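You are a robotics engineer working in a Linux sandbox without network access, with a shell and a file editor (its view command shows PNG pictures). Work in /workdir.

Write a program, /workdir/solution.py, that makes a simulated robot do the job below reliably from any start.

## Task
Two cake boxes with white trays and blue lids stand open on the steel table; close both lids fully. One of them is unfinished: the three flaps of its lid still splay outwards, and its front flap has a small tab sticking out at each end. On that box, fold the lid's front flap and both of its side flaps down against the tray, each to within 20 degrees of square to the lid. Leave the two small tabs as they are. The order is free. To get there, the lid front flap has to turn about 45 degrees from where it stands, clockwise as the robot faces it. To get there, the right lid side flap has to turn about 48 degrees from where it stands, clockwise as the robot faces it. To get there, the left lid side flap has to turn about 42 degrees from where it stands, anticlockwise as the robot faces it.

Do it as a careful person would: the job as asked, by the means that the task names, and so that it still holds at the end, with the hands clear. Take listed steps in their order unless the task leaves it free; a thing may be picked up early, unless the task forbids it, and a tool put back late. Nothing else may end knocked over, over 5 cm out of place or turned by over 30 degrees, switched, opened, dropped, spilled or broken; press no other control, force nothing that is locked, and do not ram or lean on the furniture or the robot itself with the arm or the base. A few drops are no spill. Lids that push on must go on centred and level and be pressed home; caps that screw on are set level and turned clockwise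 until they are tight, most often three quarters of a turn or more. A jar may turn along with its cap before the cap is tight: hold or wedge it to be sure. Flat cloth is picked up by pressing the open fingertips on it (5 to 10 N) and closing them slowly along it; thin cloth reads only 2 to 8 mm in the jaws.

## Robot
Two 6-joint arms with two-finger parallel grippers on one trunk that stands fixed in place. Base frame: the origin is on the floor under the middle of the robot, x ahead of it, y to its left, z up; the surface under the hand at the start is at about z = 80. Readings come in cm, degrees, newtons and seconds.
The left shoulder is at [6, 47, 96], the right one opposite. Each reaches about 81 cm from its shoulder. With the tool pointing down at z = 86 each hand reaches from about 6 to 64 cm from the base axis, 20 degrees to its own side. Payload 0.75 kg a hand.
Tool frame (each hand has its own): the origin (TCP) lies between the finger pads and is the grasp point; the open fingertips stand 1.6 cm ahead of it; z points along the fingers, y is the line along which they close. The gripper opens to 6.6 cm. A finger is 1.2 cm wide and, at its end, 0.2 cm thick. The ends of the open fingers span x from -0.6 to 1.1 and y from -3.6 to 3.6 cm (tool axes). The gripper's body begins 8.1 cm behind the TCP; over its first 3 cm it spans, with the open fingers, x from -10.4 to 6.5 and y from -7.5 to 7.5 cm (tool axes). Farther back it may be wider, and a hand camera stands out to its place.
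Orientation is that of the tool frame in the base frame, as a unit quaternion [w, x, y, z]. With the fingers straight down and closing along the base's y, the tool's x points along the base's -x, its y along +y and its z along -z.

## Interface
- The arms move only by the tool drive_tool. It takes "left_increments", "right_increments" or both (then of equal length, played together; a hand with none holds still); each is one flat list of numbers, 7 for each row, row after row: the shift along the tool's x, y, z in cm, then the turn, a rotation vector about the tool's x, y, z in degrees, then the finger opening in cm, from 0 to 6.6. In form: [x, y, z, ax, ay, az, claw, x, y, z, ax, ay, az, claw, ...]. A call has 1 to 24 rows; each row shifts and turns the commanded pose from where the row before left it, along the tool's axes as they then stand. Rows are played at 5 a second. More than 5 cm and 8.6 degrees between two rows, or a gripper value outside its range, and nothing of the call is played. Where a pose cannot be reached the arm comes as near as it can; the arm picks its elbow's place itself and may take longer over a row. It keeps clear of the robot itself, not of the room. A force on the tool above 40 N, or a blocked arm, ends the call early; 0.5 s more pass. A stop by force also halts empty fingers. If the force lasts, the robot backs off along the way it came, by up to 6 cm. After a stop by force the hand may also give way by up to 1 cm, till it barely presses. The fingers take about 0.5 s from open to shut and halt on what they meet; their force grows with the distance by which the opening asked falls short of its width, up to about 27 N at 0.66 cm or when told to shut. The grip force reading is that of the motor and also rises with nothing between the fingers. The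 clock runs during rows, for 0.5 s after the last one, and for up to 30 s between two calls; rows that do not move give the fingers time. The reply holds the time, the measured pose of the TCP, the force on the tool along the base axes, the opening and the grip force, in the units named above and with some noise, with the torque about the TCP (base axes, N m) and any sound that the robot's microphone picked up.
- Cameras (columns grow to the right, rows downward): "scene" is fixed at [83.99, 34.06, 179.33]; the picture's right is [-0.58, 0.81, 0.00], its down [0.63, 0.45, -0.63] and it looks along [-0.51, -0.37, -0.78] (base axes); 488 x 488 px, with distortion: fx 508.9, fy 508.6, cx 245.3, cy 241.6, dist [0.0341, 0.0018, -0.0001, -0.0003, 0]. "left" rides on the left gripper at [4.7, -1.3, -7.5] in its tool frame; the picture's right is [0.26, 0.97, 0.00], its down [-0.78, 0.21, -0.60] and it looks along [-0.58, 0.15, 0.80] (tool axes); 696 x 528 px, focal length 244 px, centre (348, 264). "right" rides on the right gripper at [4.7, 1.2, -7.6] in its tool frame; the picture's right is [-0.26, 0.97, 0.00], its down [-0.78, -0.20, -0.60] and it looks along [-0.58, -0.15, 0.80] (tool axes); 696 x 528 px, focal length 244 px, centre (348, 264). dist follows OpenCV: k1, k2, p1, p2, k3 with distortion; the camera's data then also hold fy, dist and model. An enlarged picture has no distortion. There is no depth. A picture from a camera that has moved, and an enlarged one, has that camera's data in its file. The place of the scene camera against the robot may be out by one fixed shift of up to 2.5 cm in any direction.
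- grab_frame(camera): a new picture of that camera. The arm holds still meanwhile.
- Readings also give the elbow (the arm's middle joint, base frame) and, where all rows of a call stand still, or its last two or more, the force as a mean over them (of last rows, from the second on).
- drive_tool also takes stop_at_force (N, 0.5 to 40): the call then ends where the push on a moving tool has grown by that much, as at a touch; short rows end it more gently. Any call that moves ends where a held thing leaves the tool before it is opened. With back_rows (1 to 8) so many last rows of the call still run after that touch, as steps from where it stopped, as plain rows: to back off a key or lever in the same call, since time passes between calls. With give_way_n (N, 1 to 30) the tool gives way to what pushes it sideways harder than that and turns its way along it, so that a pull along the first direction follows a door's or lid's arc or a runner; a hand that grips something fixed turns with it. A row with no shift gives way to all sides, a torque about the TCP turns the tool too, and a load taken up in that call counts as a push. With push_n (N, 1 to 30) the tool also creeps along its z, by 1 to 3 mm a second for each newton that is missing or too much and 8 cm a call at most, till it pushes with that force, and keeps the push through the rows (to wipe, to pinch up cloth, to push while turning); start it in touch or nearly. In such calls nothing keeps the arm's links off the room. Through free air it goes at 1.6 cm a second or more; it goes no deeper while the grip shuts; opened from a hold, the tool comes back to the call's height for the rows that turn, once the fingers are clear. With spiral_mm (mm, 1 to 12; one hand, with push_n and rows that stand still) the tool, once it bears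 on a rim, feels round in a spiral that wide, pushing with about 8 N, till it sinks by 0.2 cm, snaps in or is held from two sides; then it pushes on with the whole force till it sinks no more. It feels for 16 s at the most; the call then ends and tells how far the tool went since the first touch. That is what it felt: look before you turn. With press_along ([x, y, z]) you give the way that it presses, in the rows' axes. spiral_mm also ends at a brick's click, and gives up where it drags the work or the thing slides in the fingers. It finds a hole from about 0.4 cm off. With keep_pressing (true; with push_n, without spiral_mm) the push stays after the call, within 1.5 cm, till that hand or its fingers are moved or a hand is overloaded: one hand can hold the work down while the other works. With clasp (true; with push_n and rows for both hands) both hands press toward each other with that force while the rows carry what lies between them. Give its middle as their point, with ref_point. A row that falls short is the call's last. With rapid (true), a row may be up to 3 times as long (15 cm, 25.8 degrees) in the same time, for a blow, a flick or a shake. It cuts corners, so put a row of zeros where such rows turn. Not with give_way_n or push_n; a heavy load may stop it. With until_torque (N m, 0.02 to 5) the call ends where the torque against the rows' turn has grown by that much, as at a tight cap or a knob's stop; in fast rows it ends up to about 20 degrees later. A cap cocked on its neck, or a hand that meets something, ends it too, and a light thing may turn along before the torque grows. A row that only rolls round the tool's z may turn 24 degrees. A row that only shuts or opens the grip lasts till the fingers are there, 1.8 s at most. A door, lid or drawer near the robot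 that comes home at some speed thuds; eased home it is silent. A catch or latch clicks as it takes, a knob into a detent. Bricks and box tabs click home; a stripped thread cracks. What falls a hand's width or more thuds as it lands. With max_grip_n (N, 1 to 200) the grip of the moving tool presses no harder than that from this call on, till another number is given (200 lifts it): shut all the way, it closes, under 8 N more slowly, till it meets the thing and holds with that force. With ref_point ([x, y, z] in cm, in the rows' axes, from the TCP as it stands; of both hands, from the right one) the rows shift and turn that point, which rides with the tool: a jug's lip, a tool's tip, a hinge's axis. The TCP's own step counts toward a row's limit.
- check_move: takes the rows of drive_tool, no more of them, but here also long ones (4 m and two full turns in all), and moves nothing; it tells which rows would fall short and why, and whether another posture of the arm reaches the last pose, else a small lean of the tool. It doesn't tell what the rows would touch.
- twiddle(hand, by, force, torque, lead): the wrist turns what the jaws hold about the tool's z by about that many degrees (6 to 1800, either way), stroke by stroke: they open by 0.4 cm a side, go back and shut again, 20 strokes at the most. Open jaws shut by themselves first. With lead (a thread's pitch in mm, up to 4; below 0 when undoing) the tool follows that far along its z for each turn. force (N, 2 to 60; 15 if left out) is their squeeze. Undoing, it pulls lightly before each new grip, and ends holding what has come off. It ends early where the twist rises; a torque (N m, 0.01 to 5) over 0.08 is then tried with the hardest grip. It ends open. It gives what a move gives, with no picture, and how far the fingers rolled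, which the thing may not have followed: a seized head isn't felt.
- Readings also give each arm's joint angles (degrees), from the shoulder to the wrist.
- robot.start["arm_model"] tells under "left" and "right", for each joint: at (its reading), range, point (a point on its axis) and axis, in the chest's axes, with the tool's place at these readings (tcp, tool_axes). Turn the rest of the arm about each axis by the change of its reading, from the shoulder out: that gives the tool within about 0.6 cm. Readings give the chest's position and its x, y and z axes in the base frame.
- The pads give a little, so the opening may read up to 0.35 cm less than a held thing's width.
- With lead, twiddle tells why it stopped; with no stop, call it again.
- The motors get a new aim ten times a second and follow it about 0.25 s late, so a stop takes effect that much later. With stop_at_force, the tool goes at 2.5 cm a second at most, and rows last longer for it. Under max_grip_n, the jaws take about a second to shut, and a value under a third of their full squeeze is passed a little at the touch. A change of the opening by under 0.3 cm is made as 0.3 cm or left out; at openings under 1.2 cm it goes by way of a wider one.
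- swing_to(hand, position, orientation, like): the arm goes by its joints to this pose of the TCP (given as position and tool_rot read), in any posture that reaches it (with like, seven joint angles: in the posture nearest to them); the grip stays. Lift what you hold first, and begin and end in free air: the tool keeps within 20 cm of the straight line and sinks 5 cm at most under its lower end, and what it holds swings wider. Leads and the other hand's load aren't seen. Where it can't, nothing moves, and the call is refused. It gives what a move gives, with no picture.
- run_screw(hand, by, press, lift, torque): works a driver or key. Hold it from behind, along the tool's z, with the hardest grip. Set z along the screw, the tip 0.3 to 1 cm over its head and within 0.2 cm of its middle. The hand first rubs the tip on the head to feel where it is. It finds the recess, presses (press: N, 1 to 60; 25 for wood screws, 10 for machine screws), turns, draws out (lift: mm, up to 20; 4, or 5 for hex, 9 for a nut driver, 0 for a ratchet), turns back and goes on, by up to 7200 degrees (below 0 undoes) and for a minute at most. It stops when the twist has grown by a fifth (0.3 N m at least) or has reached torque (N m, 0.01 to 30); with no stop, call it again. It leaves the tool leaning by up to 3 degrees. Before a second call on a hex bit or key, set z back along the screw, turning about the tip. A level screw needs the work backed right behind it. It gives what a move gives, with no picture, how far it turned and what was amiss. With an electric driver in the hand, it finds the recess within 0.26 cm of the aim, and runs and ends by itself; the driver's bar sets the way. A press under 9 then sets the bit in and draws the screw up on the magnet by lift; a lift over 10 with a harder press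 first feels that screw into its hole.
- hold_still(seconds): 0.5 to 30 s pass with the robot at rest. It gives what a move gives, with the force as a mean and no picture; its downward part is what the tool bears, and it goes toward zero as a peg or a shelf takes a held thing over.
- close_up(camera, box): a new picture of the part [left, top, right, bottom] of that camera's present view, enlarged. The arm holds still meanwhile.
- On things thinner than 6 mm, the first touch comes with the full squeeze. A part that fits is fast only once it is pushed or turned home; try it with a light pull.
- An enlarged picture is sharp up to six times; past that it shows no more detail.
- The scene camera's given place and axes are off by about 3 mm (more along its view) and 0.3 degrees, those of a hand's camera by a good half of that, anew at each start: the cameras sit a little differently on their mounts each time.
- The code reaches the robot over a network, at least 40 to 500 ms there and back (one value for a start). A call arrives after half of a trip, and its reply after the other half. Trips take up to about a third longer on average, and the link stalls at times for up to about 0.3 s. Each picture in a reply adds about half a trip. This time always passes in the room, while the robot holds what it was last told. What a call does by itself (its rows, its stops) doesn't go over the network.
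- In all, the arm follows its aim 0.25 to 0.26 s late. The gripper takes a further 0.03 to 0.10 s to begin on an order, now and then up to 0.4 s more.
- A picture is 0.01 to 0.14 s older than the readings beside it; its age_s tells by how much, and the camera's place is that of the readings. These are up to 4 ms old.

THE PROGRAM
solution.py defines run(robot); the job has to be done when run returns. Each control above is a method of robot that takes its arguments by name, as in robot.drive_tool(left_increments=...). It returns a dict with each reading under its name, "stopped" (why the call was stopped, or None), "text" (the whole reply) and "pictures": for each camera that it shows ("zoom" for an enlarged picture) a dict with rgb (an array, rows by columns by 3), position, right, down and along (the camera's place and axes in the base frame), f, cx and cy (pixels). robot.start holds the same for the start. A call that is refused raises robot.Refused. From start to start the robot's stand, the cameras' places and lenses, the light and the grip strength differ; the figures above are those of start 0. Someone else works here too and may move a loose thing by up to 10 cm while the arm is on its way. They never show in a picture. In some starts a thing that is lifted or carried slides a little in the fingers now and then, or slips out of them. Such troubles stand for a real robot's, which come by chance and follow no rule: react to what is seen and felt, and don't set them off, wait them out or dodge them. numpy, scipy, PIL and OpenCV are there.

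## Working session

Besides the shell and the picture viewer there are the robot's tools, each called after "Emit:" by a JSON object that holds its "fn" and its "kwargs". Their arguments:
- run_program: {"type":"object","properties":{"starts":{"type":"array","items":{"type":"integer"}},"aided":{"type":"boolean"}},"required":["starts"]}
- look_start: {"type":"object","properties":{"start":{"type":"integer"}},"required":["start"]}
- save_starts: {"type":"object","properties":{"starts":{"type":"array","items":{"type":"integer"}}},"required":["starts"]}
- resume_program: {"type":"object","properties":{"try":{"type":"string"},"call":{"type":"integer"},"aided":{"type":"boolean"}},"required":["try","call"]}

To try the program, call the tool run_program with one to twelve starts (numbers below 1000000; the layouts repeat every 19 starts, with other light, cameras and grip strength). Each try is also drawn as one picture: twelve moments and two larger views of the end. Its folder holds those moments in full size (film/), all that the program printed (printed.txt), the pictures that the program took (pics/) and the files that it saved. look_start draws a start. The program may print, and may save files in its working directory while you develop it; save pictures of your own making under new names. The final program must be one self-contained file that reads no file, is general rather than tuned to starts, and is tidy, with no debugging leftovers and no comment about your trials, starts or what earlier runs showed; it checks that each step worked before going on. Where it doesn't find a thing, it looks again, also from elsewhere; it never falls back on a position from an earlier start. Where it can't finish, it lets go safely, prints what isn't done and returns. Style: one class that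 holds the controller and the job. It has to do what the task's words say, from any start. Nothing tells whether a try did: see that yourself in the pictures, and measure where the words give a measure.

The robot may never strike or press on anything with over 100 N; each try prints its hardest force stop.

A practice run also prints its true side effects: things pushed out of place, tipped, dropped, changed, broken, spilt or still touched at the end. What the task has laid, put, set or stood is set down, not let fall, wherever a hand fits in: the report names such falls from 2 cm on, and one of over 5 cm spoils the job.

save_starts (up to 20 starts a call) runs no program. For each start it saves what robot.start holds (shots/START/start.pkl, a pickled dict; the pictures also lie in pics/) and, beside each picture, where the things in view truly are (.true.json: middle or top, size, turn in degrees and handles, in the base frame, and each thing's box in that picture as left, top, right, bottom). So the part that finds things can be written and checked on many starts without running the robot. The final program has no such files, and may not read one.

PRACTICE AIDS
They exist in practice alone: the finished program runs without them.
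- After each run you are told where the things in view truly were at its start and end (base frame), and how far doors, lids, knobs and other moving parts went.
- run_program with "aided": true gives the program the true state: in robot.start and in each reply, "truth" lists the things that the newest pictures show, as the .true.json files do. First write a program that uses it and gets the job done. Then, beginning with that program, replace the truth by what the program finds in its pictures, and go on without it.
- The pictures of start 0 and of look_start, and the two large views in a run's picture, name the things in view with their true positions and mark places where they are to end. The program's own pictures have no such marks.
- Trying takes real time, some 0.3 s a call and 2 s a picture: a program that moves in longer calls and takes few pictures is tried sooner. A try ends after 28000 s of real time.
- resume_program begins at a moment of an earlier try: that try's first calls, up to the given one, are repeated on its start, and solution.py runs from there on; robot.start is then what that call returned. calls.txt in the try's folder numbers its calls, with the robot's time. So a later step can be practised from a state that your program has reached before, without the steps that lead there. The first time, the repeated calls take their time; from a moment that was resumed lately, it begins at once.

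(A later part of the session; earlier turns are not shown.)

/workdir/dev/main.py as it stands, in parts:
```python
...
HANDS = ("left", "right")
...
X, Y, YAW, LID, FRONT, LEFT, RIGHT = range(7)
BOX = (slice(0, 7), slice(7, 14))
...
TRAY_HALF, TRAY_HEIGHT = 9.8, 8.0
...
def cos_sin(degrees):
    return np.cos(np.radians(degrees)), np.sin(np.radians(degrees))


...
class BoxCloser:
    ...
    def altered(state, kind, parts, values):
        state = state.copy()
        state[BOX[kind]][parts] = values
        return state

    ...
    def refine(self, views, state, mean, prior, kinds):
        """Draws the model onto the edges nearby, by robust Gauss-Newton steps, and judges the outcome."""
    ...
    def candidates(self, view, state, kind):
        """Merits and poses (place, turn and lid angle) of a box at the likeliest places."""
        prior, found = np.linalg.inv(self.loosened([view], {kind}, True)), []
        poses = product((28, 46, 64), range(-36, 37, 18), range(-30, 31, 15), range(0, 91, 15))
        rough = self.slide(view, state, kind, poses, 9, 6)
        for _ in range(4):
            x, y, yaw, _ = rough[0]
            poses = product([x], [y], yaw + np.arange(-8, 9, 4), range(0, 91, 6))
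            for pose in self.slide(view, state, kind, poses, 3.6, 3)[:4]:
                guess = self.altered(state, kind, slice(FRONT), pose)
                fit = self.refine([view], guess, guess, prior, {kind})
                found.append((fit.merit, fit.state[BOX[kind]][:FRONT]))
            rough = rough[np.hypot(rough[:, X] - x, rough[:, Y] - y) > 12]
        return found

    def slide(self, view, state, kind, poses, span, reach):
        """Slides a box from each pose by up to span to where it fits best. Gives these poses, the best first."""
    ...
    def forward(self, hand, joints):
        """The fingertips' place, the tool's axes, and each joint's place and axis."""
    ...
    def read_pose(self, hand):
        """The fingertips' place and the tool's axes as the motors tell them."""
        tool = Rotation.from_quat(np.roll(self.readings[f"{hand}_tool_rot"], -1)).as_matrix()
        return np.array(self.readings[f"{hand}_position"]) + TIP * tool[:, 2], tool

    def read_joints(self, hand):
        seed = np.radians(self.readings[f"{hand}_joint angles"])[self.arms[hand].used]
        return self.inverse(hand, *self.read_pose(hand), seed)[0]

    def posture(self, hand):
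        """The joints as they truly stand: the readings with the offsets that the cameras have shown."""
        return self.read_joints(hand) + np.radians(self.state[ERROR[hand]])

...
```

```bash
cd /workdir && rm dev/o/start*; export OMP_NUM_THREADS=1; (python dev/to2.py 008_start0 008_start5 009_start1 009_start2 > /tmp/a.txt & python dev/to2.py 009_start3 009_start6 009_start7 009_start11 > /tmp/b.txt; wait); cat /tmp/a.txt /tmp/b.txt
```

```text
008_start0 1 prelid  2 1 [ 0.1 -0.4  0.   1. ] [ 0.  -0.2 -0.2  0.6  0.2 -1.   0. ] 79.9 ['scene', 'left'] [93 98] jump 1.4
008_start0 end [ 0.6 -0.  -0.1  0.1] [ 0.6  0.1  0.   0.5 -0.4 -0.7 -0.3] 80.1
008_start5 end [-0.6  0.   0.1  0.1] [-0.6  0.2  0.1 -0.  -0.3 -0.8 -0.7] 80.0
009_start1 end [-0.2 -0.2 -0.3  0.4] [-0.3 -0.2  0.   0.5 -0.3 -1.   0.1] 79.8
009_start2 end [-0.1 -0.3 -0.1 -0.3] [-0.2 -0.1 -0.2  0.5  0.  -0.6 -0.2] 80.0
009_start3 1 prelid  2 1 [ 0.3 -0.5  0.1  0.4] [ 0.2 -0.3 -0.1  0.4 -0.2 -1.1  1.2] 79.8 ['scene', 'left'] [ 86 100] jump 1.9
009_start3 end [ 0.2 -0.5  0.  -0.1] [ 0.1 -0.3 -0.1  0.8 -0.2 -0.8 -0.4] 80.0
009_start6 10 prefold 2 1 [ 0.1  0.2 -0.  -0. ] [ 0.   0.3 -0.1  0.3 -0.3 -1.1 -1.3] 79.6 ['scene', 'right', 'left'] [93 89 72] jump 0.9
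009_start6 end [ 0.1  0.2 -0.   0. ] [ 0.1  0.3  0.   0.5 -0.1 -1.1  0.7] 79.9
009_start7 end [ 0.5 -0.1 -0.1 -0.3] [ 0.4  0.   0.   0.3 -0.  -0.4 -0.4] 80.0
009_start11 1 prelid  2 1 [ 0.7 -0.1  0.1  0.3] [ 0.6  0.2  0.   0.4  0.9 -0.   0.2] 80.1 ['scene', 'left'] [83 95] jump 2.1
009_start11 4 prelid  2 1 [ 0.7 -0.4  0.1 -0.4] [ 0.6 -0.1 -0.  -0.   0.2 -0.2  0.3] 80.1 ['scene', 'right'] [94 98] jump 1.6
009_start11 end [ 0.6 -0.7  0.1 -0.5] [ 0.6 -0.5 -0.3  0.4 -0.5 -0.7 -0.5] 80.1
```

```bash
cd /workdir && python - <<'E'
s=open('dev/main.py').read()
a=s.index("        for _ in range(4):\n            x, y, yaw"); b=s.index("        return found")
s=s[:a]+'''        for _ in range(4):
            near = np.linalg.norm(rough[:, :YAW] - rough[0, :YAW], axis=1) < 12
            for pose in rough[near][np.unique(rough[near, LID], return_index=True)[1]]:
                poses = [pose + [0, 0, yaw, lid] for yaw, lid in product((-5, 0, 5), repeat=2)]
                guess = self.altered(state, kind, slice(FRONT), self.slide(view, state, kind, poses, 3, 3)[0])
                fit = self.refine([view], guess, guess, prior, {kind})
                found.append((fit.merit, fit.state[BOX[kind]][:FRONT]))
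            rough = rough[~near]
'''+s[b:]
open('dev/main.py','w').write(s)
E
export OMP_NUM_THREADS=1 ROT=1; (python dev/ts.py 0 > /tmp/a.txt & python dev/ts.py 1 > /tmp/b.txt; wait); cat /tmp/a.txt /tmp/b.txt
```

```text
101 [-1.3  0.5  0.   0.4] [-0.8  0.1 -0.1 -0.4] | [-1.4  0.5 -0.   0.2] [-0.8  0.1 -0.1 -0.1 -0.6  0.1 -1.6] [97 98] [241. 235.] 10.8s
125 [-1.   0.1  0.3  0.8] [-0.7 -0.4 -0.   0.5] | [-1.1  0.1  0.1  0.4] [-0.7 -0.4  0.  -0.1 -0.5 -0.9 -0.2] [97 97] [222. 261.] 10.9s
137 [-1.2  0.6  0.1 -0.5] [-0.9  0.1  0.1  0.2] | [-1.3  0.6  0.2  0. ] [-0.8  0.1  0.  -0.1 -0.8 -0.3 -0.9] [95 98] [215. 250.] 9.6s
5 [-2.   0.1  0.2  1.6] [-1.1 -0.7  0.   0. ] | [-1.9  0.1  0.1  0.4] [-1.2 -0.7  0.  -0.2 -1.2 -0.7 -0.6] [73 96] [210. 260.] 11.0s
100 [-1.   0.4  0.1  0.4] [-0.8  0.  -0.1  0.3] | [-1.2  0.5  0.   0.2] [-0.8  0.  -0.1 -0.1 -1.1 -0.4 -0.4] [95 94] [218. 229.] 10.1s
126 [-0.5  1.1  0.1 -0.2] [-0.6  0.7 -0.2  0. ] | [-0.6  1.3  0.2  0.6] [-0.5  0.7 -0.2 -0.4 -2.1 -0.1 -1.4] [93 93] [213. 266.] 10.8s
```

```bash
cd /workdir && cat > dev/wrap.py <<'E'


# ---- development wrapper
import pickle, time
np.set_printoptions(precision=1, suppress=True, linewidth=220)
class Dev(BoxCloser):
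    def __init__(self, robot):
        super().__init__(robot)
        self.T = {}; self.data = []; self.note(robot.start); self.tag = 'first'; self.step = None; self.log = []
    def note(self, r):
        self.seen = set()
        for t in r.get('truth') or []:
            self.T[t['name']] = t; self.seen.add(t['name'])
    def true_boxes(self):
        T = self.T; B = np.zeros((2, 7))
        if 'lid' not in T: return B
        for k, n in enumerate(('box lid', 'lid')):
            t = T[n]; ax = np.array(t['axis']) * (1 if k == 0 else -1)
            yaw = np.degrees(np.arctan2(-ax[0], ax[1]))
            c, s = cos_sin(yaw)
            B[k, :3] = t['pivot'][0] - TRAY_HALF * c, t['pivot'][1] - TRAY_HALF * s, yaw
        B[0, 3:] = T['box lid']['now'], 90, 90, 90
        B[1, 3:] = 89.1 - T['lid']['now'], *(T.get(n, {'now': 0})['now'] for n in ('lid front flap', 'left lid side flap', 'right lid side flap'))
        return B
    def call(self, control, **k):
        r = super().call(control, **k); self.note(r)
        if any('increments' in a for a in k):
            h = 'left' if 'left_increments' in k else 'right'
            self.log.append(dict(tag=self.tag, hand=h, t=r['t'], rows=len(k[h + '_increments']) // 7, force=r[h + '_contact_force'], tip=self.forward(h, self.posture(h))[0],
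                                 read=self.read_pose(h)[0], aim=self.arms[h].aim[0], joints=self.read_joints(h), true=self.true_boxes(), text=r['text'], opts={a: v for a, v in k.items() if 'increments' not in a}))
        return r
    def take_picture(self, c):
        self.pics['zoom' if c == 'scene' else c] = p = super().take_picture(c); return p
    def fit(self, *a):
        self.nfit += 1; self.last = super().fit(*a); return self.last
    def look(self, cameras, angles_changed=True):
        self.pics = {}; self.nfit = 0; before = self.state.copy(), self.spread.copy(), set(self.placed), set(self.calibrated), dict(self.tries)
        c = super().look(cameras, angles_changed); f = self.last; B = self.true_boxes()
        tag = ('' if angles_changed else 'pre') + self.tag
        self.data.append(dict(tag=tag, step=self.step if angles_changed else None, pics=self.pics, true=B, before=before, after=self.state.copy(), readings={k: v for k, v in self.readings.items() if k != 'pictures'}, opening={h: self.arms[h].opening for h in HANDS}))
        E = self.boxes - B
        tabs = [self.T[n + ' lid tab']['now'] for n in HANDS] if self.T else ''
        print(tag[:8].ljust(8), 't%d' % self.readings['t'], len(c), self.nfit, (100 * f.met.sum(0) / np.maximum(1, f.due.sum(0))).astype(int), E[0, :4], E[1], *(('| true', B[0, 3].round(1), B[1], tabs) if angles_changed and self.T else ()))
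        return c
    def shut_lid(self, kind):
        self.tag = 'lid' + 'AB'[kind]; self.step = kind, LID; super().shut_lid(kind)
    def fold_flap(self, flap):
        self.tag = {FRONT: 'front', LEFT: 'left', RIGHT: 'right'}[flap]; self.step = 1, flap; super().fold_flap(flap)
    def run(self):
        try: super().run()
        finally:
            pickle.dump((self.robot.start, self.data), open('data.pkl', 'wb')); pickle.dump(self.log, open('log.pkl', 'wb'))
            print('max F', max([np.linalg.norm(l['force']).round(1) for l in self.log] + [0]), 'calls', len(self.log), 't', self.readings['t'])


def run(robot):
    Dev(robot).run()
E
cp solution.py dev/solution_v1_backup.py; cat dev/main.py dev/wrap.py > solution.py; python -c "import solution"
```

```text
(no output)
```

Emit:
{"fn": "run_program", "kwargs": {"starts": [5], "aided": true}}

```text
start 5: the program ran to its end; ended at 205 s after 111 calls; force stops 0; side effects: none; picture: runs/012_start5/film.png
truly, at the start (base frame, cm): box lid middle [38.0, 29.0, 97.5], turned to 59.6 degrees (shut 0.0, open 110.0); lid middle [53.6, -3.0, 93.8], turned to 53.1 degrees (shut 90.0, open 0.0); lid front flap middle [42.2, -3.0, 99.1], turned to 45.0 degrees (shut 90.0, open 0.0); right lid side flap middle [52.2, -15.7, 92.0], turned to 42.0 degrees (shut 90.0, open 0.0); left lid side flap middle [52.1, 9.4, 91.8], turned to 48.0 degrees (shut 90.0, open 0.0); left lid tab middle [42.1, 10.1, 99.1], turned to 0.0 degrees (shut 90.0, open 0.0); right lid tab middle [42.1, -16.1, 99.1], turned to 0.0 degrees (shut 90.0, open 0.0); front wall flap middle [42.2, -3.0, 83.9], turned to 90.0 degrees (shut 90.0, open 0.0); front right tab middle [45.6, -12.7, 83.9], turned to 90.0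 degrees (shut 90.0, open 0.0); front left tab middle [45.6, 6.7, 83.9], turned to 90.0 degrees (shut 90.0, open 0.0); cake box middle [36.0, 29.0, 84.0], turned -90.0 degrees; right wall flap middle [52.0, -12.8, 83.9], turned to 90.0 degrees (shut 90.0, open 0.0); left wall flap middle [52.0, 6.8, 83.9], turned to 90.0 degrees (shut 90.0, open 0.0); half folded box middle [52.0, -3.0, 80.0], turned -90.0 degrees; front right tab middle [53.3, 21.7, 80.0], turned to 0.0 degrees (shut 90.0, open 0.0); front right tab middle [53.4, 22.8, 80.1], turned to 0.0 degrees (shut 90.0, open 0.0)
truly, at the end (base frame, cm): box lid middle [33.7, 29.0, 86.1], turned to -0.0 degrees (shut 0.0, open 110.0); lid middle [51.6, -3.1, 87.9], turned to 89.5 degrees (shut 90.0, open 0.0); lid front flap middle [41.6, -3.1, 84.4], turned to 88.1 degrees (shut 90.0, open 0.0); right lid side flap middle [51.6, -13.2, 84.5], turned to 89.9 degrees (shut 90.0, open 0.0); left lid side flap middle [51.6, 7.0, 84.5], turned to 89.6 degrees (shut 90.0, open 0.0); left lid tab middle [41.6, 10.0, 84.4], turned to 0.1 degrees (shut 90.0, open 0.0); right lid tab middle [41.6, -16.2, 84.4], turned to 0.1 degrees (shut 90.0, open 0.0); cake box middle [36.0, 29.0, 84.0], turned -90.0 degrees; right wall flap middle [51.9, -12.9, 83.9], turned to 90.0 degrees (shut 90.0, open 0.0); front right tab middle [53.3, 21.7, 80.0], turned to 0.0 degrees (shut 90.0, open 0.0); front right tab middle [53.4, 22.8, 80.1], turned to 0.0 degrees (shut 90.0, open 0.0); front wall flap middle [53.4, 35.9, 80.1], turned to 0.0 degrees (shut 90.0, open 0.0)
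truly, parts that move: box lid turns from 0 (shut) to 110 (open) degrees: 59.6 at the start, -0 to 59.6 on the way, -0 at the end; lid turns from 90 (shut) to 0 (open) degrees: 53.1 at the start, 53.1 to 89.6 on the way, 89.5 at the end; lid front flap turns from 90 (shut) to 0 (open) degrees: 45 at the start, 45 to 88.1 on the way, 88.1 at the end; right lid side flap turns from 90 (shut) to 0 (open) degrees: 42 at the start, 42 to 89.9 on the way, 89.9 at the end; left lid side flap turns from 90 (shut) to 0 (open) degrees: 48 at the start, 48 to 89.6 on the way, 89.6 at the end; left lid tab turns from 90 (shut) to 0 (open) degrees: 0 at the start, 0 to 0.1 on the way, 0.1 at the end; right lid tab turns from 90 (shut) to 0 (open) degrees: 0 at the start, 0 to 0.1 on the way, 0.1 at the end; front wall flap turns from 90 (shut) to 0 (open) degrees: 90 at the start, 0 to 90 on the way, 0 at the end
first    t0 2 2 [88] [ 1.1 -0.4  0.2  0.6] [ 1.1 -0.2  0.1  0.  -1.3 -0.7 -0.7] | true 59.6 [51.9 -3.   0.  36.  45.  48.  42. ] [0.0, 0.0]
first    t23 2 1 [90 88 97] [-0.3  0.1  0.2  0.3] [-0.4  0.2  0.1  0.3 -0.4 -0.9 -0.4] | true 59.6 [51.9 -3.   0.  36.  45.  48.  42. ] [0.0, 0.0]
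prelidA  t32 2 1 [89 95] [-0.3  0.3  0.1  0.3] [-0.3  0.4  0.1  0.2 -0.8 -0.9 -0.6]
lidA     t54 2 1 [83 88 93] [-0.2  0.4  0.3  0.5] [-0.2  0.5  0.2  0.3 -0.2 -0.7 -0.5] | true -0.0 [51.9 -3.   0.  36.  45.  48.  42. ] [0.0, 0.0]
prelidB  t60 2 1 [81 98] [-0.5  0.1  0.2  0.4] [-0.5  0.2  0.1  0.2 -0.7 -1.  -0.3]
lidB     t84 2 1 [84 94 93] [-0.5  0.1  0.2  0.1] [-0.4  0.1  0.   0.1 -0.5 -1.4 -0.4] | true -0.0 [51.8 -3.   0.  -0.4 45.  48.  42. ] [0.0, 0.0]
preleft  t95 2 1 [79 95 81] [-0.5 -0.2  0.1 -0.1] [-0.5  0.  -0.   0.1  0.  -1.8  0.1]
left     t122 2 1 [82 93 91] [-0.6  0.   0.2  0. ] [-0.6  0.   0.2 -0.1 -0.5  0.  -0.9] | true -0.0 [51.8 -3.   0.  -0.4 45.1 89.6 42.1] [0.0, 0.0]
preright t135 2 1 [78 92 86] [-0.6 -0.   0.1 -0. ] [-0.6 -0.   0.1  0.  -0.1  0.1 -0.8]
right    t162 2 1 [83 90 90] [-0.6 -0.   0.2 -0.1] [-0.6 -0.   0.1 -0.1 -0.5  0.  -0.2] | true -0.0 [51.8 -3.1  0.  -0.4 45.1 89.6 89.9] [0.1, 0.1]
prefront t177 2 1 [74 90 92] [-0.6 -0.1  0.   0. ] [-0.6  0.  -0.   0.2  0.  -0.1 -0.2]
front    t204 2 1 [80 93 94] [-0.6 -0.   0.1  0. ] [-0.6  0.1  0.1  0.1 -0.5  0.  -0.3] | true -0.0 [51.8 -3.1  0.  -0.4 88.1 89.6 89.9] [0.1, 0.1]
Both lids are shut and the flaps are folded.
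max F 32.4 calls 79 t 204.3
```

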